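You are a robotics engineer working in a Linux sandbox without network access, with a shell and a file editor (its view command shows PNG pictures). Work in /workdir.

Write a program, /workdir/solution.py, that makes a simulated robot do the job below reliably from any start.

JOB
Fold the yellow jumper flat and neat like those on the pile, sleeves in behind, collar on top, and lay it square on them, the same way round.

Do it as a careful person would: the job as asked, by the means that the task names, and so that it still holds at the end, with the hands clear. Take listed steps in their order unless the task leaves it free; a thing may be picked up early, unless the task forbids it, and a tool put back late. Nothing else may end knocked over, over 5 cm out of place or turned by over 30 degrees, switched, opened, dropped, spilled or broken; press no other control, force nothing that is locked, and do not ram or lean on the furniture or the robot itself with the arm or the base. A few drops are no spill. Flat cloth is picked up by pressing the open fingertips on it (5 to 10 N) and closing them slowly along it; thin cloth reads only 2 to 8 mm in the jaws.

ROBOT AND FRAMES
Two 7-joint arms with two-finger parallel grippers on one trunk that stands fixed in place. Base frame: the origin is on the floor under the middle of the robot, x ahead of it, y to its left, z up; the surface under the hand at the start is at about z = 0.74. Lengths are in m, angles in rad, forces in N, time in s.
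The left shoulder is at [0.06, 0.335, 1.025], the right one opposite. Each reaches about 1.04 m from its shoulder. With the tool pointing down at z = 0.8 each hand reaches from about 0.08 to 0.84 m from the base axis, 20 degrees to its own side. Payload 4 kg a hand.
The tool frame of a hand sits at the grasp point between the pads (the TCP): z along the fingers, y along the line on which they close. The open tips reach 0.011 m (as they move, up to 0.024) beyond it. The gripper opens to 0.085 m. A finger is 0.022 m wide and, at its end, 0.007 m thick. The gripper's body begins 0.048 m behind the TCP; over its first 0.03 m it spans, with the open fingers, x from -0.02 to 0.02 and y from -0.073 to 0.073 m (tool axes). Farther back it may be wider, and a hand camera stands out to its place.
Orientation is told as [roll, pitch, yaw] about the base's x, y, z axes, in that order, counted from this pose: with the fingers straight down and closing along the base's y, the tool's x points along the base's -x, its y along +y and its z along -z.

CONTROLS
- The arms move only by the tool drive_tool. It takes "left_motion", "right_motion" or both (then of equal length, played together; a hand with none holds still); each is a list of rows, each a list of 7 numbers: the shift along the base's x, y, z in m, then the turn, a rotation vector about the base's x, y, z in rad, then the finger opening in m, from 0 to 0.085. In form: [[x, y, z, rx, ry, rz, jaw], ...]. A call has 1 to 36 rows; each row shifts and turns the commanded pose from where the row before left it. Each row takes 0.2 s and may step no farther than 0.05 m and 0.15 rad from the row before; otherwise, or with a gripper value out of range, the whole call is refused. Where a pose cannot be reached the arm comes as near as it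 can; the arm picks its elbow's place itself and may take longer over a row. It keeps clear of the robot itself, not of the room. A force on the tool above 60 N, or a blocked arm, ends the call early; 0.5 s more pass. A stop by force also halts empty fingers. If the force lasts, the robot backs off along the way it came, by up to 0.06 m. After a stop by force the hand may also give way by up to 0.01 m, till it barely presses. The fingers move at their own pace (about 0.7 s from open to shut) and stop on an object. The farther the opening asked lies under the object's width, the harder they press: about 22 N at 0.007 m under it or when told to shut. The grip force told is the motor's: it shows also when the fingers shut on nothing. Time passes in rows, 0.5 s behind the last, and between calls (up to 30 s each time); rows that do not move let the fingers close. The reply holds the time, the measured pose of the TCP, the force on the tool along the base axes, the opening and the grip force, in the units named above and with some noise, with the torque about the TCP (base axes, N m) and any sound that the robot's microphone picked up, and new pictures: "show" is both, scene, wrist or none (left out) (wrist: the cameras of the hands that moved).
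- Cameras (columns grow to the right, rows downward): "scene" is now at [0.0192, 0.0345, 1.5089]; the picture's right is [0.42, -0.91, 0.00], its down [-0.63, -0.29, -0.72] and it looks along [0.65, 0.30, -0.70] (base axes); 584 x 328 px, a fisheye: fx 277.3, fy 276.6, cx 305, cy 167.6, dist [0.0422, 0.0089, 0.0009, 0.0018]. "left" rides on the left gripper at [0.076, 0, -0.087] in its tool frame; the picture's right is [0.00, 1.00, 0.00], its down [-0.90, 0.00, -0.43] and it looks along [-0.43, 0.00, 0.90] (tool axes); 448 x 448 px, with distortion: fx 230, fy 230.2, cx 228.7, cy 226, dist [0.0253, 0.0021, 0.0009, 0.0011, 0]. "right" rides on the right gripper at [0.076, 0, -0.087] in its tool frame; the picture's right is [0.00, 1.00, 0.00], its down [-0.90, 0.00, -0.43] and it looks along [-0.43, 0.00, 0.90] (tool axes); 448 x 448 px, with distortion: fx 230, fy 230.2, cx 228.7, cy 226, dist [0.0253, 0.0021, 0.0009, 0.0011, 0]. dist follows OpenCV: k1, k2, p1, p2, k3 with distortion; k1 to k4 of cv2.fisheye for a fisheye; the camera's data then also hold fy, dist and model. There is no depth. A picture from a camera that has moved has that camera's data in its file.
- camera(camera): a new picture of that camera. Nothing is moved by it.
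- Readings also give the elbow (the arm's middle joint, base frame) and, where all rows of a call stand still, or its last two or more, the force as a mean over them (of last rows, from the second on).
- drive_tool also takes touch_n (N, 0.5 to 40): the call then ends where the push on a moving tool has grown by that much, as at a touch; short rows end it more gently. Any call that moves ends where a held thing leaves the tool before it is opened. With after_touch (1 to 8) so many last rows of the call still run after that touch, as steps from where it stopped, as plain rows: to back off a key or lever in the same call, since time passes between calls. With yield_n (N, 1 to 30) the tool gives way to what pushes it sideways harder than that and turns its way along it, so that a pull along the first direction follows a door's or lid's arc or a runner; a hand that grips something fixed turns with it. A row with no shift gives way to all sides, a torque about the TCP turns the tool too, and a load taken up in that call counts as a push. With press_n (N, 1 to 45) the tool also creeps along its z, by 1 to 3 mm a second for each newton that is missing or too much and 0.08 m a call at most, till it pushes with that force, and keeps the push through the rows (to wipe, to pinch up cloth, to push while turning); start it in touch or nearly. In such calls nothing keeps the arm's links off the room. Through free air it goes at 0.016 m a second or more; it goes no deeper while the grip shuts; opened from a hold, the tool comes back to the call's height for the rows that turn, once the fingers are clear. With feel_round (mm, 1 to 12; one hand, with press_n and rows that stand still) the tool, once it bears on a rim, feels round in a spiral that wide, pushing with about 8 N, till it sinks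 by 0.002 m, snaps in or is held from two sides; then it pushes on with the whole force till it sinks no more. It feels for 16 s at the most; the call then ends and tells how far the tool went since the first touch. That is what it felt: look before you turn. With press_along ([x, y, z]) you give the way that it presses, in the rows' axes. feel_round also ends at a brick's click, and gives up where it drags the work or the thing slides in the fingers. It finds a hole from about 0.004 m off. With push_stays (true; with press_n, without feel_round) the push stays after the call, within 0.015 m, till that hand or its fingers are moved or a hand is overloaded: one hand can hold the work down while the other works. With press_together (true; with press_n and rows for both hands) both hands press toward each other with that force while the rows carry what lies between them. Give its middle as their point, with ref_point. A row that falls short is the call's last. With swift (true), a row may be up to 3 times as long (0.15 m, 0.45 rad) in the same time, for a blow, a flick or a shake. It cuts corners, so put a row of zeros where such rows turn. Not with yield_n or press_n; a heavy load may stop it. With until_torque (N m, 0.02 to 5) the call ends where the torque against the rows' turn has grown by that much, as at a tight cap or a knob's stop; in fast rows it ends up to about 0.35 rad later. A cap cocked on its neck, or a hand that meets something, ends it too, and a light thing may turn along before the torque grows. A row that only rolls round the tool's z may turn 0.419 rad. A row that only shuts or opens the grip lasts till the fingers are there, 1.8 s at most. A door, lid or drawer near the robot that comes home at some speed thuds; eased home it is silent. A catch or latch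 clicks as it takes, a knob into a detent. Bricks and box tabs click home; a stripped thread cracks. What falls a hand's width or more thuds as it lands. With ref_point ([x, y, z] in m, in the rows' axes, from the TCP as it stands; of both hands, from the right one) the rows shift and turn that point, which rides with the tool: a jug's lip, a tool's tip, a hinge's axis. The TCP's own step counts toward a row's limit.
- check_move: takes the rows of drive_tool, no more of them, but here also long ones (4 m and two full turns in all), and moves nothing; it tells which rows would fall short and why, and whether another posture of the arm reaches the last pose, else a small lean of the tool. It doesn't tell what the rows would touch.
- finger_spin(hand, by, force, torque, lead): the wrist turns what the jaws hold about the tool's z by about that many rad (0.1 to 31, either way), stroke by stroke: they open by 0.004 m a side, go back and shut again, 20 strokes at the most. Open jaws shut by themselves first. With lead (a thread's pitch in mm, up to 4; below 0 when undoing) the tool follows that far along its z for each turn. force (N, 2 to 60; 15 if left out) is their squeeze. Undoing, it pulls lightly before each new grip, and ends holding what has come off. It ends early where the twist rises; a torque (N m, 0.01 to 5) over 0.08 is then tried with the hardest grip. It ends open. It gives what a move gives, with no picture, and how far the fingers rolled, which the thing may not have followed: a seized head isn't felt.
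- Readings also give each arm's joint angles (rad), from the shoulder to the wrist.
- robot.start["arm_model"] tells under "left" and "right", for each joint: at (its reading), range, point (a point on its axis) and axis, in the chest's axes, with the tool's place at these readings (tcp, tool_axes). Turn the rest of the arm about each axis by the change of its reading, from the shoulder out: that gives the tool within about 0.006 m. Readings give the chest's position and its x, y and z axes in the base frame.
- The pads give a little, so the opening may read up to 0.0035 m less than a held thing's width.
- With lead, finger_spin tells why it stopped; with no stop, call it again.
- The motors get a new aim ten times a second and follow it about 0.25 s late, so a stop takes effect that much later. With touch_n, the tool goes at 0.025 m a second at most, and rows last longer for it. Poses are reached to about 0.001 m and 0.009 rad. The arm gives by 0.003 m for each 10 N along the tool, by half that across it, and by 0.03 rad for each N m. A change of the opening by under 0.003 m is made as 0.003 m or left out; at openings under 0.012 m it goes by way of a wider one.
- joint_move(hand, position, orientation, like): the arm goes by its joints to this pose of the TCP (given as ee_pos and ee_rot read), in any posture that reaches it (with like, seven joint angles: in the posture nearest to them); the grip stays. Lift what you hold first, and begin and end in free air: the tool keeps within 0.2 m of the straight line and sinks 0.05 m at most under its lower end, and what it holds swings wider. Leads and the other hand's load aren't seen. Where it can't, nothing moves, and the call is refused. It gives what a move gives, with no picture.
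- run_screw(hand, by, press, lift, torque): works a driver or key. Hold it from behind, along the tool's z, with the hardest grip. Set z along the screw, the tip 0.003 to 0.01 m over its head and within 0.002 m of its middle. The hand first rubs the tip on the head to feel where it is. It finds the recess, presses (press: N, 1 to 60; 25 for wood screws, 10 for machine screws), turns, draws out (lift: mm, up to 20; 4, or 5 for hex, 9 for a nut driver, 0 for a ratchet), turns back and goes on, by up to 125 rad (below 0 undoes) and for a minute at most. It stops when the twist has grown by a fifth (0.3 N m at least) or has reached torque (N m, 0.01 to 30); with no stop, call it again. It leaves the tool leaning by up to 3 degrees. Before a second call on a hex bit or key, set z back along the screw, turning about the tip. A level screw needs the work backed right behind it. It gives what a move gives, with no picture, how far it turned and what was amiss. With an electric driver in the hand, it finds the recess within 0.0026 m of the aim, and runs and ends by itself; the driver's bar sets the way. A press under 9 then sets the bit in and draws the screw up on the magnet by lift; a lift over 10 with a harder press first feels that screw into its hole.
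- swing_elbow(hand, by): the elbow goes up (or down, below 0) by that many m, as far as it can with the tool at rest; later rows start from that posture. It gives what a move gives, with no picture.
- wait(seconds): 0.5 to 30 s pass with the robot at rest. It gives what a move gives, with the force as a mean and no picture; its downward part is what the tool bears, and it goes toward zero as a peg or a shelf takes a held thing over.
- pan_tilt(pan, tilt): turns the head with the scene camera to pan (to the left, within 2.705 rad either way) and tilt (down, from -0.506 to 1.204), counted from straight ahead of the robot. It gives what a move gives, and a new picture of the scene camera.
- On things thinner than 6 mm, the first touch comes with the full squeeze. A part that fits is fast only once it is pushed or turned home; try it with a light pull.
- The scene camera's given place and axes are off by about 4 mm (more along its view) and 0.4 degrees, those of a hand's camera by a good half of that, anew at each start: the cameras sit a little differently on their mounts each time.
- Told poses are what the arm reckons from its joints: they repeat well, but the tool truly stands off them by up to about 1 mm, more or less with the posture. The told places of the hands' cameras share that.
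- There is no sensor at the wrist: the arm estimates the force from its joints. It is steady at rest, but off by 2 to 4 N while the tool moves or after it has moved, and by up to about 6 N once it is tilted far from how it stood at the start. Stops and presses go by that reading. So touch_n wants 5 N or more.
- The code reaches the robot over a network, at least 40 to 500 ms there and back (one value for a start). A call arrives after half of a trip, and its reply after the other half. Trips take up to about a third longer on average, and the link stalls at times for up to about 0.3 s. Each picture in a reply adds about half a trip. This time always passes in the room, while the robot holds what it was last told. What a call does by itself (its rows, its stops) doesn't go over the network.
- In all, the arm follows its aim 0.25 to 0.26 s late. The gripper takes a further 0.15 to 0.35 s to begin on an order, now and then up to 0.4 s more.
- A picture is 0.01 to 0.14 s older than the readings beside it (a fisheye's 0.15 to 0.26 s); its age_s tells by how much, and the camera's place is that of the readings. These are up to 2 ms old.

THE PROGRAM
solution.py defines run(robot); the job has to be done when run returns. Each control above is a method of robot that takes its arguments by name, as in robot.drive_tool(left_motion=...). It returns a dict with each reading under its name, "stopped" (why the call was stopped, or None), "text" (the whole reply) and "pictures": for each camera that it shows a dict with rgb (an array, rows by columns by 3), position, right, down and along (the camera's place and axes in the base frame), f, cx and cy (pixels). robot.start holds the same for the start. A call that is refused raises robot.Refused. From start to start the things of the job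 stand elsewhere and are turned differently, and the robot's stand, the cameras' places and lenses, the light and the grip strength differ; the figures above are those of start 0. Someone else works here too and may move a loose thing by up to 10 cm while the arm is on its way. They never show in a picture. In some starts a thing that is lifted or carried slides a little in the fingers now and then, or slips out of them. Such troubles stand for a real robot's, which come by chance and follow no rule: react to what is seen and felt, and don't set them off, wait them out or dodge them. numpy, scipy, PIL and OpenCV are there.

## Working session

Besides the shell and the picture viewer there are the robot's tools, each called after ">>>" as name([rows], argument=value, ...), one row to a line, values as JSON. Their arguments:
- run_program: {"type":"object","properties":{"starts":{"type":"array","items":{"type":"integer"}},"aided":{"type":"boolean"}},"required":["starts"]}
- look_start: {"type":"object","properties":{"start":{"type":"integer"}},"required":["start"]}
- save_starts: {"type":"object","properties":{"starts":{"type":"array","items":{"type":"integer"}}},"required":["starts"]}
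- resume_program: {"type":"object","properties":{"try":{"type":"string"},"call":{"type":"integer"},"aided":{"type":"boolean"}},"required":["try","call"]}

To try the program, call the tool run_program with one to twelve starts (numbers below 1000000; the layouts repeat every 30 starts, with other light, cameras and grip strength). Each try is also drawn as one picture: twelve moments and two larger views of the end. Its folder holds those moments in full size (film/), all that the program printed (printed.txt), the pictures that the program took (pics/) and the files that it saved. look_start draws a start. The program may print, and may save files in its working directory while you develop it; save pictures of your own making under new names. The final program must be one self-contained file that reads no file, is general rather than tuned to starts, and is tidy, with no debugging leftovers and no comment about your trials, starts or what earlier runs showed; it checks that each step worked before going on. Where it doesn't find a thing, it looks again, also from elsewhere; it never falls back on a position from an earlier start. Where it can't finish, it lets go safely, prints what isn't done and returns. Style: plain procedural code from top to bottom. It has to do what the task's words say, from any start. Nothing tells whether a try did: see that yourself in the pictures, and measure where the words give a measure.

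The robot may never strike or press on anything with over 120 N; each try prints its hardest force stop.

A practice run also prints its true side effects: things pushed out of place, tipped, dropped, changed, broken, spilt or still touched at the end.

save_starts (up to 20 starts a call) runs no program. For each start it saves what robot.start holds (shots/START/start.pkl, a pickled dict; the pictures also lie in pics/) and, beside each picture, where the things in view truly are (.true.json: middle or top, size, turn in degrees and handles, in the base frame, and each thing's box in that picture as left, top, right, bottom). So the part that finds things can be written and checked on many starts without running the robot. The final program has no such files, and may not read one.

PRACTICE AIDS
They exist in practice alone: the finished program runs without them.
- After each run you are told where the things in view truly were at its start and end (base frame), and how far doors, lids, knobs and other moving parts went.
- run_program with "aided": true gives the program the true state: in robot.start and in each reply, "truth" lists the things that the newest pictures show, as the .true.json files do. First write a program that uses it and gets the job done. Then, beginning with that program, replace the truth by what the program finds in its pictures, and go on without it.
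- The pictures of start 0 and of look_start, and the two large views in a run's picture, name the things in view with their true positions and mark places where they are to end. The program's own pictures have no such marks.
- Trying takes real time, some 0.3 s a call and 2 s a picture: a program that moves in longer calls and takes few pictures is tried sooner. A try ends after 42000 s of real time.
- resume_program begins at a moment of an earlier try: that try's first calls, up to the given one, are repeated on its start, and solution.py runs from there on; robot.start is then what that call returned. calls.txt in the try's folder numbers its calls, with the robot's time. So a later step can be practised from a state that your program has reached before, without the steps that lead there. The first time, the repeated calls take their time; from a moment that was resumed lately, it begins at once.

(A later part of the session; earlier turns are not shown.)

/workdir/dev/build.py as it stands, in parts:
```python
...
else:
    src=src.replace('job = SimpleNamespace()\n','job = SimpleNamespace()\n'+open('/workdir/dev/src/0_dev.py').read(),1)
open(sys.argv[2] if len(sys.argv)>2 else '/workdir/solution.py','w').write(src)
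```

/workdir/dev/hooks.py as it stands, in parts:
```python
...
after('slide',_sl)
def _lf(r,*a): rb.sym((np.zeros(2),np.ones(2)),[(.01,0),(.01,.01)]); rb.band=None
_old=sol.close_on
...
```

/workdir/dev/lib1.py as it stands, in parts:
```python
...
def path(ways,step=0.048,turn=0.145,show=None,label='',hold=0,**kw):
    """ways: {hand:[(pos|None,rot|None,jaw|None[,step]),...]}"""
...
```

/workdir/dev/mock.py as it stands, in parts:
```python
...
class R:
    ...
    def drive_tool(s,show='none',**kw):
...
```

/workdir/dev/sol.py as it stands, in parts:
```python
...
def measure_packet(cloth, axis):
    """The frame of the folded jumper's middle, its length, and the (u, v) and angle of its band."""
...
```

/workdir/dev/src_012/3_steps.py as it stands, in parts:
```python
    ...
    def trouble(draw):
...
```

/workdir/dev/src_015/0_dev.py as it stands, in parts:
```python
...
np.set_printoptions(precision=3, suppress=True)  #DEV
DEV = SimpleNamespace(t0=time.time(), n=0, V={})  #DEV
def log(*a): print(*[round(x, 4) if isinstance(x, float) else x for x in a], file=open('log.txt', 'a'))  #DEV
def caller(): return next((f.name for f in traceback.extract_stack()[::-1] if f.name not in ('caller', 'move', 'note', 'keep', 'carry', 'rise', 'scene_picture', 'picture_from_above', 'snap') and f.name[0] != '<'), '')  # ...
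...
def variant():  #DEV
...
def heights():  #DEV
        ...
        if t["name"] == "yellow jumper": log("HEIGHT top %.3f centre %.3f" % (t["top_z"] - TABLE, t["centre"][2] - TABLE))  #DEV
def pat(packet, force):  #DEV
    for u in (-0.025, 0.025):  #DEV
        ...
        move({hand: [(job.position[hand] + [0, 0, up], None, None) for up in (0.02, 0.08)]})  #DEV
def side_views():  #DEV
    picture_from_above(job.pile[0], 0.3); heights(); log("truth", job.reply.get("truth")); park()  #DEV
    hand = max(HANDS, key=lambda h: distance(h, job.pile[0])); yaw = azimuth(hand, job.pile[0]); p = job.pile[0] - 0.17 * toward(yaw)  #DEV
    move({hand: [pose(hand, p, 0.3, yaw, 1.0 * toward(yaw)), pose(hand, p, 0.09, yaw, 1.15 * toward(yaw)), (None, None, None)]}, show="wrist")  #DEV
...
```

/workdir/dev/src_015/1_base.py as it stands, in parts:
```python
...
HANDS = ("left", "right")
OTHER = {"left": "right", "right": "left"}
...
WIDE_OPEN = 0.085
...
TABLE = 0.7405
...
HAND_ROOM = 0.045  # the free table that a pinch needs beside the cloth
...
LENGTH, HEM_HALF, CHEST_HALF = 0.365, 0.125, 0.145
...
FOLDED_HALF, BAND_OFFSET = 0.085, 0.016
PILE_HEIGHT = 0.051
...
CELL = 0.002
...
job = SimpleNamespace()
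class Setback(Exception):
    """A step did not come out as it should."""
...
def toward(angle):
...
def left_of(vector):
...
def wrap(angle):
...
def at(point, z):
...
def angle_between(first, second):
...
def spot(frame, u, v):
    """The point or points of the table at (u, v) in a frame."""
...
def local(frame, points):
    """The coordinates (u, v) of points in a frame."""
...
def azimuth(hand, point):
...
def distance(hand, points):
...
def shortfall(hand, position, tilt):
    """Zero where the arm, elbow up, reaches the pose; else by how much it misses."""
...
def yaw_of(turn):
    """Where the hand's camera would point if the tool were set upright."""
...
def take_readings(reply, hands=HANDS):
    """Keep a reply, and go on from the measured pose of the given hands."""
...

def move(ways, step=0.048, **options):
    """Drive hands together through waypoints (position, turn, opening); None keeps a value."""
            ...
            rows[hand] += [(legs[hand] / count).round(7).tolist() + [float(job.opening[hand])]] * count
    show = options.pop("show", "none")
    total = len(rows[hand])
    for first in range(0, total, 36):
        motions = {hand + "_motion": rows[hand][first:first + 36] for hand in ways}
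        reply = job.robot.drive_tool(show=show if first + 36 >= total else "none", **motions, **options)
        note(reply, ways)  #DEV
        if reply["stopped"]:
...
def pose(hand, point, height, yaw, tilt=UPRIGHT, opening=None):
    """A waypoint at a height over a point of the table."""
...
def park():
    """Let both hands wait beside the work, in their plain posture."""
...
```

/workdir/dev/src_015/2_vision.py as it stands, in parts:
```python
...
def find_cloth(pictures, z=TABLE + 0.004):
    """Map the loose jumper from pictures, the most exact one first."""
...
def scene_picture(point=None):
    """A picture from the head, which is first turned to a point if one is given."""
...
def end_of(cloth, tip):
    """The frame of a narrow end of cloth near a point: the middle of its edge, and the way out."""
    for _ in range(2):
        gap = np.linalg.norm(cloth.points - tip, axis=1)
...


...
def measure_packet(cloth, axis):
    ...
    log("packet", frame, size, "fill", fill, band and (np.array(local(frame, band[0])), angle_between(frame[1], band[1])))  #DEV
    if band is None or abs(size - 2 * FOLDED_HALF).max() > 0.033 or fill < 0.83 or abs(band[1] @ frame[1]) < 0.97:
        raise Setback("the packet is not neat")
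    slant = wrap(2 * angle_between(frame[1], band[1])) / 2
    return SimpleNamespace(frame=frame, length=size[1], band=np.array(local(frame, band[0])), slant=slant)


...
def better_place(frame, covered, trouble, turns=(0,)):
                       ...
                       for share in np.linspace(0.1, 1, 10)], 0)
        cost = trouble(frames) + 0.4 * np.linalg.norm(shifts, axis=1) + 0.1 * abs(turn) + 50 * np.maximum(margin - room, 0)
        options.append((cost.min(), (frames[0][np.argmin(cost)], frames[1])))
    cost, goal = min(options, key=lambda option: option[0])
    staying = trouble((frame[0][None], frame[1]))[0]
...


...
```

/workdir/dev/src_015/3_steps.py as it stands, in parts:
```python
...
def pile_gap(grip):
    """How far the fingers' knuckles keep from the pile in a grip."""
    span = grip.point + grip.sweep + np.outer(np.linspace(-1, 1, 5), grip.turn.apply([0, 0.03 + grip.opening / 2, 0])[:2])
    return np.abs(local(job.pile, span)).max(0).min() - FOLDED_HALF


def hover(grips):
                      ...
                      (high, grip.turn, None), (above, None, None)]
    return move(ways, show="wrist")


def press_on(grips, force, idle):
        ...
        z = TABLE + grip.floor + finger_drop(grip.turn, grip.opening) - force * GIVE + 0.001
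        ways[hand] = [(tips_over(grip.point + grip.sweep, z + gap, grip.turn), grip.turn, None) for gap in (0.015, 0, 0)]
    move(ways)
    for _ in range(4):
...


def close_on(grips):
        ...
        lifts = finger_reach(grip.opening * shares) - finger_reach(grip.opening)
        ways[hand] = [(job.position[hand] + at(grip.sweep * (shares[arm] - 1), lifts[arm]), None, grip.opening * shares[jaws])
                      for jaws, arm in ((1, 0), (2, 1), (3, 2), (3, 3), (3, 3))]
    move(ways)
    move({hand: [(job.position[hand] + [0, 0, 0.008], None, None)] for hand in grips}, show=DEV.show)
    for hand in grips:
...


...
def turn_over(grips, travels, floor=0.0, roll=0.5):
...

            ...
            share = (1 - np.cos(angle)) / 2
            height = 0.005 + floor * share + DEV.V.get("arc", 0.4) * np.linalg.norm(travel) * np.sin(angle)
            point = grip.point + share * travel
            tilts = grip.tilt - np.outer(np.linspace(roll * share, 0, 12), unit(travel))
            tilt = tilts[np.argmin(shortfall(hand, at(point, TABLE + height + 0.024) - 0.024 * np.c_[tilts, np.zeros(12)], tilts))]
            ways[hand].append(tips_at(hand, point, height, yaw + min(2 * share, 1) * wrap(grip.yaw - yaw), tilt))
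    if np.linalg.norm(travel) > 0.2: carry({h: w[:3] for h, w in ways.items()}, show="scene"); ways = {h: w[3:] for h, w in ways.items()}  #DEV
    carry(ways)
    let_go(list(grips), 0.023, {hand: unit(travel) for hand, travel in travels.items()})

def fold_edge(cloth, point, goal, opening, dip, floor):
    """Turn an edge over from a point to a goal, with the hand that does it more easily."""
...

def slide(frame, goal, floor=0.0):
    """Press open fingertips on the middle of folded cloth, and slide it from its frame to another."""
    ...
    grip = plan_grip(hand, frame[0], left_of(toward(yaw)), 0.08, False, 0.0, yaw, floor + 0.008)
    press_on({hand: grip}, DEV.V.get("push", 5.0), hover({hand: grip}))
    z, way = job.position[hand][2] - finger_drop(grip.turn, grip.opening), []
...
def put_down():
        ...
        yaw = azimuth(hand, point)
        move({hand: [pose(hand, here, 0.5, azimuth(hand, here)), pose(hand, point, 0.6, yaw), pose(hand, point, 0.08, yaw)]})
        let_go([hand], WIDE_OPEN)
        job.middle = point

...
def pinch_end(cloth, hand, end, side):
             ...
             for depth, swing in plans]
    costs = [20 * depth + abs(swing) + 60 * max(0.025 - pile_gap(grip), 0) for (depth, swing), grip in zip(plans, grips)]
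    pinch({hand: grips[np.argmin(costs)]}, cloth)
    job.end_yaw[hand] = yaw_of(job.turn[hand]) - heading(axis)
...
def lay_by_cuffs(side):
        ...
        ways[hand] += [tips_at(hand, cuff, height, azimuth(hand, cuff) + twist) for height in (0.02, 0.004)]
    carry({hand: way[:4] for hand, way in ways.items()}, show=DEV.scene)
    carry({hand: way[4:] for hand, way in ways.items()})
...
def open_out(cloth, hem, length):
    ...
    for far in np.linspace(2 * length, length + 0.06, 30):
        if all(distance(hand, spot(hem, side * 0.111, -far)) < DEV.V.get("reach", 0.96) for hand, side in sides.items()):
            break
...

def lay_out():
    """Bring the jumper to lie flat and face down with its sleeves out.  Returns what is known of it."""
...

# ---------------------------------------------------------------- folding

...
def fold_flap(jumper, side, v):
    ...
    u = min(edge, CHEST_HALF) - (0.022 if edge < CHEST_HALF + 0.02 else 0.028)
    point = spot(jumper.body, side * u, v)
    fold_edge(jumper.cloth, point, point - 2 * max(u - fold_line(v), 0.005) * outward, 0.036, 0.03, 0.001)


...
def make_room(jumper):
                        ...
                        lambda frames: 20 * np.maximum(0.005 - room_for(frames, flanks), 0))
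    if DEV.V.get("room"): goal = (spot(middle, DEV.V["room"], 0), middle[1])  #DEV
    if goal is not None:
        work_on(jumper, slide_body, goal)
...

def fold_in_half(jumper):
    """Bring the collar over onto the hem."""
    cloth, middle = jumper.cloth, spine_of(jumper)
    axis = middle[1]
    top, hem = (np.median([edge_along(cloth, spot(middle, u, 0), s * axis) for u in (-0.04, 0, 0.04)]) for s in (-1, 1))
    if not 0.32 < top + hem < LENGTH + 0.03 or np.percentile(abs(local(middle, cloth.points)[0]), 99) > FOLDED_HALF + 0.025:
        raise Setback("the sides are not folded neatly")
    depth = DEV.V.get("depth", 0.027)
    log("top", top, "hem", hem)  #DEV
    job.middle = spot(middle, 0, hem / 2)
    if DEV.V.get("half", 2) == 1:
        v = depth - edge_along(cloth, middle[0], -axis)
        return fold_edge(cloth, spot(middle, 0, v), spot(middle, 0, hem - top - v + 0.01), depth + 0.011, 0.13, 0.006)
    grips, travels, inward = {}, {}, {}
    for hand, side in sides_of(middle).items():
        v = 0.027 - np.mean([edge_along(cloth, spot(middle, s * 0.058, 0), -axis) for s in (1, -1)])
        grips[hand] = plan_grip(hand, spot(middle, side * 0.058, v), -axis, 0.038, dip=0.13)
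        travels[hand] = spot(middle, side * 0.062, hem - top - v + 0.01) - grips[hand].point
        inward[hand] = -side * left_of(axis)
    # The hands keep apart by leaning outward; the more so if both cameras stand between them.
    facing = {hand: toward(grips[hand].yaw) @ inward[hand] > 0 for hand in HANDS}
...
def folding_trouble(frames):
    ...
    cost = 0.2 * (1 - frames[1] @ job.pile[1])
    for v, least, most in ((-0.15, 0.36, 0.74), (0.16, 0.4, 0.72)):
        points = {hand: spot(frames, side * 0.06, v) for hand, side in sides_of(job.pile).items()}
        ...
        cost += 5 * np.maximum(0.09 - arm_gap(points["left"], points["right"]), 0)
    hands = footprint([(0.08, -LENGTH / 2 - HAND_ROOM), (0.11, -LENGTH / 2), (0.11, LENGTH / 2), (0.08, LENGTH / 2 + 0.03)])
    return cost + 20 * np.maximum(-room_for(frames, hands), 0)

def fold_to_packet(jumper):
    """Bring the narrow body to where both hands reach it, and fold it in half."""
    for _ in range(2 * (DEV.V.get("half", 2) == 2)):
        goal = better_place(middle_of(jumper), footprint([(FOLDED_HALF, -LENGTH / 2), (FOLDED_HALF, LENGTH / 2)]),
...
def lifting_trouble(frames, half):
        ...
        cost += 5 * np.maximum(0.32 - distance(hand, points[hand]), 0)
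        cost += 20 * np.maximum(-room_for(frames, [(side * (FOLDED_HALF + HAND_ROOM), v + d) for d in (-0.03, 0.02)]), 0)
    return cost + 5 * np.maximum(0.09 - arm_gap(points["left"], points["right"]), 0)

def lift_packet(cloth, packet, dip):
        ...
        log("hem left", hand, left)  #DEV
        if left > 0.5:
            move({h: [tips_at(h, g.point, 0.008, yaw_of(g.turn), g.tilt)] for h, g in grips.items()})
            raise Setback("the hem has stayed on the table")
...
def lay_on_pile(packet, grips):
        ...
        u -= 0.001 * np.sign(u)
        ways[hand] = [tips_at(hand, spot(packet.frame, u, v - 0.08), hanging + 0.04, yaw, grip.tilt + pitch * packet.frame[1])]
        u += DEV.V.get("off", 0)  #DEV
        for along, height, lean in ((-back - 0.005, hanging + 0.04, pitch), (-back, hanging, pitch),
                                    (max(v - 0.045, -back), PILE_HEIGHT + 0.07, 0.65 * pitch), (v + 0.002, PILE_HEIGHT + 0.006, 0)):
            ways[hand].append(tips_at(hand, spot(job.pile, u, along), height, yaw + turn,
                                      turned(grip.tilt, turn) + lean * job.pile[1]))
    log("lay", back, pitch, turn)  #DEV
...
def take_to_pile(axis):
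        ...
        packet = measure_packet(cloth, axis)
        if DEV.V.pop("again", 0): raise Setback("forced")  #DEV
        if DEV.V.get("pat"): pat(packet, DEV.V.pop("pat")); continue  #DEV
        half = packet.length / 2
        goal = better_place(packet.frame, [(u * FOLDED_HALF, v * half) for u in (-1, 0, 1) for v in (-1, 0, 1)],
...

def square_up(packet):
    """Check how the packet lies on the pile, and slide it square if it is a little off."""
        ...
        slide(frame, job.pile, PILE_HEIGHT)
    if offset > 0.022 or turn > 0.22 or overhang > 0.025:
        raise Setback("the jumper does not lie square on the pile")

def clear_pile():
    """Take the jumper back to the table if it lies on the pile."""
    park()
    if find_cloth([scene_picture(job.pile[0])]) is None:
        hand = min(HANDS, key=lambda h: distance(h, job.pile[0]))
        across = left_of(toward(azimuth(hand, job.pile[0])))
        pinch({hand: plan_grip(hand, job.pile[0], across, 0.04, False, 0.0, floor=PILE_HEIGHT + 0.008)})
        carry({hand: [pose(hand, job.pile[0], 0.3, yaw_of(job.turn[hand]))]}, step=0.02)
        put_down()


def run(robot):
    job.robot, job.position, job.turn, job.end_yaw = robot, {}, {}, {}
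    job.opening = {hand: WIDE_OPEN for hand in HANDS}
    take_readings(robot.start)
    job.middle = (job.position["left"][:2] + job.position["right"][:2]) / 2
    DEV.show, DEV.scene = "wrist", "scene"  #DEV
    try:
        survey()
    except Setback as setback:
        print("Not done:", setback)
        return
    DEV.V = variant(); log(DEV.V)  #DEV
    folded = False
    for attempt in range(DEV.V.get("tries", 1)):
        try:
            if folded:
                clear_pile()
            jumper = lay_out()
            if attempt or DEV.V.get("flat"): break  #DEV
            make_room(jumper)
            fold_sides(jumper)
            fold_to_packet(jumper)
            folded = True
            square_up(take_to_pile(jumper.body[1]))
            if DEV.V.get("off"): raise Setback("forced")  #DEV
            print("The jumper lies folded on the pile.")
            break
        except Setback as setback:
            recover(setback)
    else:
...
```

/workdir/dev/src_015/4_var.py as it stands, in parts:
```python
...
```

View /tmp/a.png

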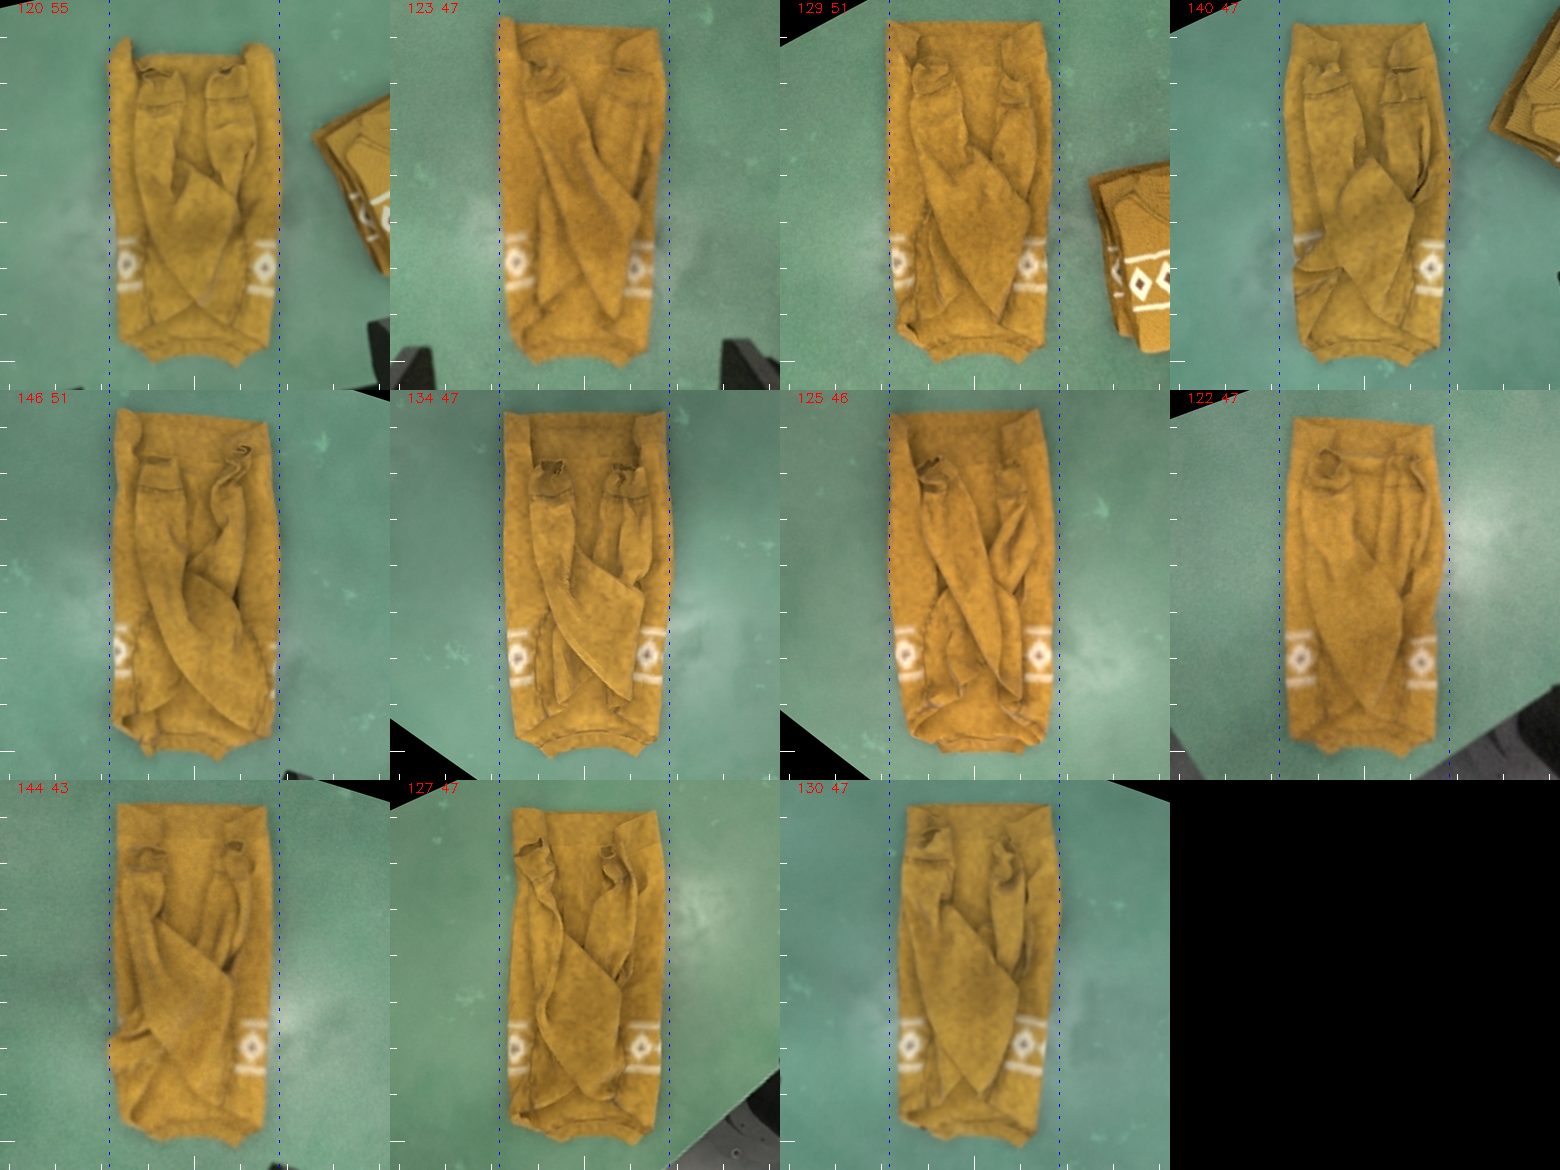

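```bash
cd /workdir/dev; python3 - <<'E'
import re
def sub(s,a,b,n=1):
    assert s.count(a)>=1,(a,)
    assert n==0 or s.count(a)==n,(a,s.count(a))
    return s.replace(a,b)
p='src/1_base.py'; s=open(p).read()
s=sub(s,'def move(ways, step=0.048, **options):','def move(ways, step=0.048, show="none"):')
s=sub(s,'''    show = options.pop("show", "none")
''','''    if show == "none": show = DEV.shows.get(caller(), "none")  #DEV
''')
s=sub(s,'''        reply = job.robot.drive_tool(show=show if first + 36 >= total else "none", **motions, **options)
''','''        try:
            reply = job.robot.drive_tool(show=show if first + 36 >= total else "none", **motions)
        except job.robot.Refused as refusal:
            take_readings(job.robot.wait(seconds=0.5))
            raise Setback("a move was refused: %s" % refusal)
''')
open(p,'w').write(s)

p='src/2_vision.py'; s=open(p).read()
s=sub(s,'''    if band is None or abs(size - 2 * FOLDED_HALF).max() > 0.033 or fill < 0.83 or abs(band[1] @ frame[1]) < 0.97:
        raise Setback("the packet is not neat")
    slant = wrap(2 * angle_between(frame[1], band[1])) / 2
    return SimpleNamespace(frame=frame, length=size[1], band=np.array(local(frame, band[0])), slant=slant)
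''','''    if band is None or abs(size - 2 * FOLDED_HALF - 0.007).max() > 0.02 or fill < 0.88:
        raise Setback("the packet is not square or not of the pile's size")
    place, slant = np.array(local(frame, band[0])), wrap(2 * angle_between(frame[1], band[1])) / 2
    if abs(place[0]) > 0.014 or abs(place[1] + BAND_OFFSET) > 0.02 or abs(slant) > 0.17:
        raise Setback("the top of the packet lies askew")
    return SimpleNamespace(frame=frame, length=size[1], band=place, slant=slant)
''')
s=sub(s,'''        cost = trouble(frames) + 0.4 * np.linalg.norm(shifts, axis=1) + 0.1 * abs(turn) + 50 * np.maximum(margin - room, 0)
''','''        cost = trouble(frames) + 0.4 * np.linalg.norm(shifts, axis=1) + 0.1 * abs(turn)
        cost += 50 * np.maximum(margin - room, 0)
''')
open(p,'w').write(s)

p='src/3_steps.py'; s=open(p).read()
s=sub(s,'''        ways[hand] = [(tips_over(grip.point + grip.sweep, z + gap, grip.turn), grip.turn, None) for gap in (0.015, 0, 0)]
''','''        point = grip.point + grip.sweep
        ways[hand] = [(tips_over(point, z + gap, grip.turn), grip.turn, None) for gap in (0.015, 0, 0)]
''')
s=sub(s,'''        ways[hand] = [(job.position[hand] + at(grip.sweep * (shares[arm] - 1), lifts[arm]), None, grip.opening * shares[jaws])
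''','''        places = [job.position[hand] + at(grip.sweep * (share - 1), lift) for share, lift in zip(shares, lifts)]
        ways[hand] = [(places[arm], None, grip.opening * shares[jaws])
''')
s=sub(s,', show=DEV.show)',')',0); s=sub(s,', show=DEV.scene)',')',0)
s=sub(s,'''    span = grip.point + grip.sweep + np.outer(np.linspace(-1, 1, 5), grip.turn.apply([0, 0.03 + grip.opening / 2, 0])[:2])
''','''    knuckle = grip.turn.apply([0, 0.03 + grip.opening / 2, 0])[:2]
    span = grip.point + grip.sweep + np.outer(np.linspace(-1, 1, 5), knuckle)
''')
s=sub(s,'DEV.V.get("arc", 0.4)','0.4'); s=sub(s,'DEV.V.get("push", 5.0)','5.0'); s=sub(s,'DEV.V.get("reach", 0.96)','0.96')
s=sub(s,'''            tilt = tilts[np.argmin(shortfall(hand, at(point, TABLE + height + 0.024) - 0.024 * np.c_[tilts, np.zeros(12)], tilts))]
''','''            places = at(point, TABLE + height + 0.024) - 0.024 * np.c_[tilts, np.zeros(12)]
            tilt = tilts[np.argmin(shortfall(hand, places, tilts))]
''')
s=sub(s,'''    if np.linalg.norm(travel) > 0.2: carry({h: w[:3] for h, w in ways.items()}, show="scene"); ways = {h: w[3:] for h, w in ways.items()}  #DEV
''','')
old=s[s.index('def fold_edge('):s.index('def slide(')]
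s=s.replace(old,'')
s=sub(s,'''    point = spot(jumper.body, side * u, v)
    fold_edge(jumper.cloth, point, point - 2 * max(u - fold_line(v), 0.005) * outward, 0.036, 0.03, 0.001)
''','''    point, travel = spot(jumper.body, side * u, v), -2 * max(u - fold_line(v), 0.005) * outward
    grips = {hand: plan_grip(hand, point, outward, 0.036) for hand in HANDS}
    hand = min(HANDS, key=lambda h: effort(h, grips[h]) + 0.3 * strain(h, point + travel))
    pinch({hand: grips[hand]}, jumper.cloth)
    turn_over({hand: grips[hand]}, {hand: travel}, 0.001)
''')
s=sub(s,'''        move({hand: [pose(hand, here, 0.5, azimuth(hand, here)), pose(hand, point, 0.6, yaw), pose(hand, point, 0.08, yaw)]})
''','''        move({hand: [pose(hand, here, 0.5, azimuth(hand, here)), pose(hand, point, 0.6, yaw),
                     pose(hand, point, 0.08, yaw)]})
''')
s=sub(s,'''    costs = [20 * depth + abs(swing) + 60 * max(0.025 - pile_gap(grip), 0) for (depth, swing), grip in zip(plans, grips)]
''','''    costs = np.abs(plans) @ [20, 1] + [60 * max(0.025 - pile_gap(grip), 0) for grip in grips]
''')
s=sub(s,'''    carry({hand: way[:4] for hand, way in ways.items()})
    carry({hand: way[4:] for hand, way in ways.items()})
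''','''    carry({hand: way[:4] for hand, way in ways.items()})
    carry({hand: way[4:] for hand, way in ways.items()})
''')
# lay_out
old=s[s.index('def lay_out():'):s.index('# ---------------------------------------------------------------- folding')]
new='''def choose_end(cloth, change_hands):
    """The hand and the end of cloth to begin with."""
    end = find_tip(cloth)
    hand = "left" if end[0][1] > cloth.points[:, 1].mean() else "right"
    if change_hands:
        far_end = end_of(cloth, cloth.points[np.argmax(np.linalg.norm(cloth.points - end[0], axis=1))])
        hand, end = min((OTHER[hand], end), (hand, far_end), key=lambda pair: distance(pair[0], pair[1][0]))
    return OTHER[hand] if distance(hand, end[0]) > 0.92 else hand, end


def lay_out():
    """Bring the jumper to lie flat and face down with its sleeves out.  Returns what is known of it."""
    laid, opened, stroked = False, False, 0.0
    for _ in range(18):
        try:
            cloth = look()
            hem = find_hem(cloth)
            if hem is not None and cloth.white.sum() * CELL ** 2 < 0.002:
                body, length = find_body(cloth, hem)
                log("body", body, length, "white", cloth.white.sum() * CELL ** 2)  #DEV
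                doubled = 0 < length < 0.26
                shoulders = (spot(hem, 0, -0.06), -hem[1]) if doubled else body
                if all(find_cuff(cloth, shoulders, side) for side in (1, -1)):
                    if doubled and not opened:
                        open_out(cloth, hem, length)
                        opened = True
                        continue
                    if max(0.26, stroked + 0.01) <= length < 0.352:
                        stroked = length
                        draw_out(hem, length)
                        continue
                    if length > 0.325:
                        return SimpleNamespace(cloth=cloth, body=body, length=length)
            # If it was laid down before, it has come down the wrong way round, so the hands change cuffs.
            hand, end = choose_end(cloth, laid)
            laid, opened, stroked = False, False, 0.0
            open_by_cuffs(cloth, hand, end)
            laid = True
        except Setback as setback:
            recover(setback)
    raise Setback("the jumper does not lie flat")


'''
s=s.replace(old,new)
s=sub(s,'''    if DEV.V.get("room"): goal = (spot(middle, DEV.V["room"], 0), middle[1])  #DEV
''','')
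old=s[s.index('def fold_in_half('):s.index('    # The hands keep apart by leaning')]
new='''def fold_in_half(jumper):
    """Bring the shoulders over onto the hem, with a hand on either side of the collar."""
    cloth, middle = jumper.cloth, spine_of(jumper)
    axis = middle[1]
    top, hem = (np.median([edge_along(cloth, spot(middle, u, 0), s * axis) for u in (-0.04, 0, 0.04)]) for s in (-1, 1))
    widest = np.percentile(abs(local(middle, cloth.points)[0]), 99)
    if abs(top + hem - LENGTH) > 0.045 or widest > FOLDED_HALF + 0.025:
        raise Setback("the sides are not folded neatly")
    # The collar goes a little beyond the hem, to make up for the length that the fold takes.
    collar = hem + 0.01 + (LENGTH - top - hem) / 3
    v = 0.027 - np.mean([edge_along(cloth, spot(middle, u, 0), -axis) for u in (0.058, -0.058)])
    log("top", top, "hem", hem)  #DEV
    job.middle = spot(middle, 0, hem / 2)
    grips, travels, inward = {}, {}, {}
    for hand, side in sides_of(middle).items():
        grips[hand] = plan_grip(hand, spot(middle, side * 0.058, v), -axis, 0.038, dip=0.13)
        travels[hand] = spot(middle, side * 0.062, collar - top - v) - grips[hand].point
        inward[hand] = -side * left_of(axis)
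'''
s=s.replace(old,new)
s=sub(s,'((-0.15, 0.36, 0.74), (0.16, 0.4, 0.72))','((-0.15, 0.36, 0.67), (0.16, 0.4, 0.72))')
s=sub(s,'''    hands = footprint([(0.08, -LENGTH / 2 - HAND_ROOM), (0.11, -LENGTH / 2), (0.11, LENGTH / 2), (0.08, LENGTH / 2 + 0.03)])
''','''    half = LENGTH / 2
    hands = footprint([(0.08, -half - HAND_ROOM), (0.11, -half), (0.11, half), (0.08, half + 0.03)])
''')
s=sub(s,'for _ in range(2 * (DEV.V.get("half", 2) == 2)):','for _ in range(2):')
s=sub(s,'''        cost += 20 * np.maximum(-room_for(frames, [(side * (FOLDED_HALF + HAND_ROOM), v + d) for d in (-0.03, 0.02)]), 0)
''','''        fingers = [(side * (FOLDED_HALF + HAND_ROOM), v + along) for along in (-0.03, 0.02)]
        cost += 20 * np.maximum(-room_for(frames, fingers), 0)
''')
s=sub(s,'''        if left > 0.5:
''','''        if left > 0.5 and lifted[hand + "_finger_gap"] < 0.0058:
''')
s=sub(s,'''        ways[hand] = [tips_at(hand, spot(packet.frame, u, v - 0.08), hanging + 0.04, yaw, grip.tilt + pitch * packet.frame[1])]
''','''        ways[hand] = [tips_at(hand, spot(packet.frame, u, v - 0.08), hanging + 0.04, yaw,
                              grip.tilt + pitch * packet.frame[1])]
''')
s=sub(s,'''                                    (max(v - 0.045, -back), PILE_HEIGHT + 0.07, 0.65 * pitch), (v + 0.002, PILE_HEIGHT + 0.006, 0)):
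''','''                                    (max(v - 0.045, -back), PILE_HEIGHT + 0.07, 0.65 * pitch),
                                    (v + 0.002, PILE_HEIGHT + 0.006, 0)):
''')
s=sub(s,'u += DEV.V.get("off", 0)  #DEV','u += DEV.V.get("off", 0) * (DEV.attempt == 0)  #DEV')
s=sub(s,'''    carry({hand: way[2:] for hand, way in ways.items()})
    let_go(HANDS, 0.035)
''','''    job.over_pile = True
    if DEV.V.pop("drop", 0): move({"left": [(None, None, 0.02)] * 3 + [(None, None, 0.0)] * 3})  #DEV
    carry({hand: way[2:] for hand, way in ways.items()})
    let_go(HANDS, 0.035)
''')
s=sub(s,'''    carry({hand: way[:2] for hand, way in ways.items()})
    job.over_pile = True
''','''    job.over_pile = True
    carry({hand: way[:2] for hand, way in ways.items()})
''')
s=sub(s,'''        if DEV.V.pop("again", 0): raise Setback("forced")  #DEV
        if DEV.V.get("pat"): pat(packet, DEV.V.pop("pat")); continue  #DEV
''','')
s=sub(s,'''def square_up(packet):''','''def pat_down(packet):
    """Press the bulging fold flat with the open fingertips."""
    park()
    hand = min(HANDS, key=lambda h: distance(h, job.pile[0]))
    for u in DEV.V.get("spots", (-0.025, 0.025)):
        point = spot(job.pile, u, DEV.V.get("inside", 0.028) - packet.length / 2)
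        grip = plan_grip(hand, point, left_of(job.pile[1]), 0.075, False, 0.0, floor=PILE_HEIGHT + 0.008)
        press_on({hand: grip}, DEV.V.get("pat", 15.0), hover({hand: grip}))
        move({hand: [(job.position[hand] + [0, 0, up], None, None) for up in (0, 0.02, 0.08)]})


def square_up(packet):''')
s=sub(s,'''    return move(ways, show="wrist")
''','''    if caller() == "pat_down" or traceback.extract_stack()[-2].name == "pat_down": r = move(ways, show="wrist"); heights(); return r  #DEV
    return move(ways, show="wrist")
''')
s=sub(s,'if offset > 0.022 or turn > 0.22 or overhang > 0.025:','if offset > 0.018 or turn > 0.17 or overhang > 0.018:')
old=s[s.index('def clear_pile():'):]
new='''def clear_pile():
    """Take the jumper back to the table if it lies on the pile."""
    park()
    cloth = find_cloth([scene_picture(job.pile[0])])
    if cloth is None or np.abs(local(job.pile, cloth.points)).max(0).min() < 2 * FOLDED_HALF:
        hand = min(HANDS, key=lambda h: distance(h, job.pile[0]))
        across = left_of(toward(azimuth(hand, job.pile[0])))
        try:
            pinch({hand: plan_grip(hand, job.pile[0], across, 0.05, False, 0.0, floor=PILE_HEIGHT + 0.006)})
            carry({hand: [pose(hand, job.pile[0], 0.3, yaw_of(job.turn[hand]))]}, step=0.02)
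            put_down()
        except Setback as setback:
            recover(setback)
    job.over_pile = False


def run(robot):
    job.robot, job.position, job.turn, job.end_yaw, job.over_pile = robot, {}, {}, {}, False
    job.opening = {hand: WIDE_OPEN for hand in HANDS}
    take_readings(robot.start)
    job.middle = (job.position["left"][:2] + job.position["right"][:2]) / 2
    try:
        survey()
    except Setback as setback:
        print("Not done:", setback)
        return
    DEV.V = variant(); log(DEV.V)  #DEV
    for _ in range(4):
        try:
            DEV.attempt += 1  #DEV
            if DEV.attempt >= DEV.V.get("tries", 2): break  #DEV
            if job.over_pile:
                clear_pile()
            jumper = lay_out()
            if DEV.attempt and (DEV.V.get("off") or DEV.V.get("short")): break  #DEV
            make_room(jumper)
            fold_sides(jumper)
            fold_to_packet(jumper)
            packet = take_to_pile(jumper.body[1])
            pat_down(packet)
            square_up(packet)
            print("The jumper lies folded on the pile.")
            break
        except Setback as setback:
            recover(setback)
    else:
        print("Not done: the jumper does not lie folded on the pile.")
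    park()
    side_views()  #DEV
    print("real", round(time.time() - DEV.t0))  #DEV
'''
s=s.replace(old,new)
open(p,'w').write(s)

p='src/0_dev.py'; s=open(p).read()
s=sub(s,'DEV = SimpleNamespace(t0=time.time(), n=0, V={})','DEV = SimpleNamespace(t0=time.time(), n=0, V={}, attempt=-1, shows=dict(lay_by_cuffs="scene", lay_on_pile="scene", fold_in_half="scene", put_down="scene", clear_pile="scene"))')
s=s.replace(s[s.index('def pat('):s.index('def side_views')],'')
s=sub(s,'''    hand = max(HANDS, key=lambda h: distance(h, job.pile[0])); yaw''','''    hand = max(HANDS, key=lambda h: distance(h, job.pile[0]))  #DEV
    if not 0.62 < distance(hand, job.pile[0]) < 1.1: return  #DEV
    yaw''')
open(p,'w').write(s)
open('src/4_var.py','w').write('''VARIANTS = {1: dict(off=0.04), 4: dict(drop=1, short=1), 6: dict(pat=25.0), 8: dict(pat=10.0), 11: dict(spots=(-0.03, 0.0, 0.03), pat=20.0), 13: dict(inside=0.04), 16: dict(inside=0.018), 17: dict(), 22: dict(pat=25.0, spots=(0.0,)), 25: dict(), 27: dict(), 29: dict()}  #DEV\n''')
E
python3 build.py dev /workdir/dev/sol.py; python3 build.py final /tmp/final.py; awk 'length>120{print FILENAME": "FNR": "length}' /tmp/final.py; grep -n DEV /tmp/final.py; sed -i 's/def _lf(r,\*a)/def _lf(r,*a)/' hooks.py; for g in "1 4 6" "8 11 13" "16 17 22" "25 27 29"; do python3 mock.py $g 2>&1 | grep -v "^real\|lies folded" ; done
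```

```text
/tmp/final.py: 983: 122
1331:    for u in DEV.V.get("spots", (-0.025, 0.025)):
1332:        point = spot(job.pile, u, DEV.V.get("inside", 0.028) - packet.length / 2)
1334:        press_on({hand: grip}, DEV.V.get("pat", 15.0), hover({hand: grip}))
1 t 321 held 104 far {} near {'slide0': 0.17, 'pat_down.press_on pile': -0.012, 'pat_down pile': -0.012}
4 t 97 held 39 far {} near {}
6 t 18 held 0 far {} near {}
8 t 355 held 102 far {} near {'slide0': 0.16, 'slide1': 0.1, 'pat_down.press_on pile': -0.012, 'pat_down pile': -0.012}
11 t 348 held 103 far {} near {'slide0': 0.15, 'slide1': 0.0, 'pat_down.press_on pile': -0.012, 'pat_down pile': -0.012}
13 t 18 held 0 far {} near {}
16 t 317 held 105 far {} near {'slide0': 0.11, 'pat_down.press_on pile': -0.012, 'pat_down pile': -0.012}
17 t 310 held 103 far {'fold_in_half.hover': 0.731, 'pat_down.hover': 0.728} near {'slide0': 0.12, 'pat_down.press_on pile': -0.012, 'pat_down pile': -0.012}
22 t 18 held 0 far {} near {}
25 t 312 held 102 far {} near {'slide0': 0.03, 'pat_down.press_on pile': -0.012, 'pat_down pile': -0.012}
27 t 342 held 104 far {} near {'slide0': 0.17, 'slide1': 0.02, 'lift_packet.press_on pile': 0.003, 'lift_packet.close_on pile': 0.005, 'pat_down.press_on pile': -0.012, 'pat_down pile': -0.012}
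29 t 13 held 0 far {} near {}
```

```bash
cd /workdir/dev; sed -i 's/    DEV.V = variant(); log(DEV.V)  #DEV/    DEV.V = variant(); log(DEV.V); DEV.attempt = -1  #DEV/' src/3_steps.py; sed -n 983p /tmp/final.py; python3 - <<'E'
p='src/3_steps.py'; s=open(p).read()
a='''        ways[hand] += [tips_at(hand, cuff, height'''
L=open('/tmp/final.py').read().split('\n')[982]; print(L)
E
python3 build.py dev /workdir/dev/sol.py; python3 mock.py 6 13 22 29 2>&1 | grep -v "^real\|lies folded"; python3 - <<'E'
import sys; sys.path.insert(0,'/workdir/dev')
from t11 import *
import re
# check the tightened packet test on the stored pictures
for d in sorted(glob.glob('/workdir/runs/01[245]_*')):
    T=open(d+'/log.txt').read()
    if '\npacket' not in T: continue
    setup(d)
    for m in re.finditer(r'pic (\d+)_look_scene(?:(?!look_scene).)*?pic (\d+_look_[lr]\w+)(?:(?!look_scene).)*?\npacket \(array\(\[[^\]]*\]\), array\(\[([^\]]*)\]', T, re.S):
        ax=np.array([float(x) for x in m[3].split(',')])
        c=find_cloth([load(f'{d}/{m[2]}.png'),load(f'{d}/{m[1]}_look_scene.png')],TABLE+.012)
        try: p=measure_packet(c,ax); print(d[-12:],'ok',p.length.round(3),p.band.round(3),round(p.slant,2))
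        except Setback as e: print(d[-12:],e)
E
```

```text
        ways[hand] = [pose(hand, here[:2], height, yaw_of(job.turn[hand])) for height in (max(here[2] - TABLE, 0.2), 0.6)]
        ways[hand] = [pose(hand, here[:2], height, yaw_of(job.turn[hand])) for height in (max(here[2] - TABLE, 0.2), 0.6)]
6 t 291 held 103 far {} near {'pat_down.press_on pile': -0.012, 'pat_down pile': -0.012}
13 t 354 held 103 far {} near {'slide0': 0.16, 'slide1': 0.11, 'pat_down.press_on pile': -0.012, 'pat_down pile': -0.012}
22 t 307 held 107 far {} near {'slide0': 0.05, 'pat_down.press_on pile': -0.012, 'pat_down pile': -0.012}
29 t 315 held 104 far {} near {'slide0': 0.2, 'lift_packet.press_on pile': 0.004, 'pat_down.press_on pile': -0.012, 'pat_down pile': -0.012}
/012_start32 ok 0.174 [-0.001 -0.028] -0.08
/012_start32 ok 0.176 [-0.    -0.028] -0.07
/012_start35 the top of the packet lies askew
/012_start37 ok 0.17 [-0.001 -0.013] -0.08
/012_start40 ok 0.172 [-0.003 -0.016] -0.17
/012_start44 the top of the packet lies askew
/012_start54 ok 0.177 [-0.004 -0.013] -0.17
/014_start99 ok 0.173 [ 0.013 -0.011] 0.11
/014_start99 ok 0.174 [ 0.013 -0.01 ] 0.17
015_start120 ok 0.165 [ 0.005 -0.019] 0.09
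015_start120 ok 0.165 [ 0.006 -0.018] 0.1
015_start122 ok 0.169 [-0.003 -0.007] -0.06
015_start125 the top of the packet lies askew
015_start127 ok 0.172 [ 0.002 -0.012] -0.09
015_start127 ok 0.173 [ 0.002 -0.013] -0.11
015_start129 ok 0.173 [ 0.005 -0.014] 0.04
015_start129 ok 0.175 [ 0.005 -0.014] 0.05
015_start130 ok 0.173 [ 0.001 -0.01 ] -0.01
015_start130 ok 0.175 [ 0.004 -0.011] 0.0
015_start134 ok 0.174 [ 0.004 -0.012] -0.04
015_start140 ok 0.175 [ 0.003 -0.009] 0.09
015_start140 ok 0.177 [ 0.001 -0.01 ] 0.1
015_start144 the top of the packet lies askew
015_start144 the packet is not square or not of the pile's size
015_start146 the top of the packet lies askew
015_start146 the top of the packet lies askew
```

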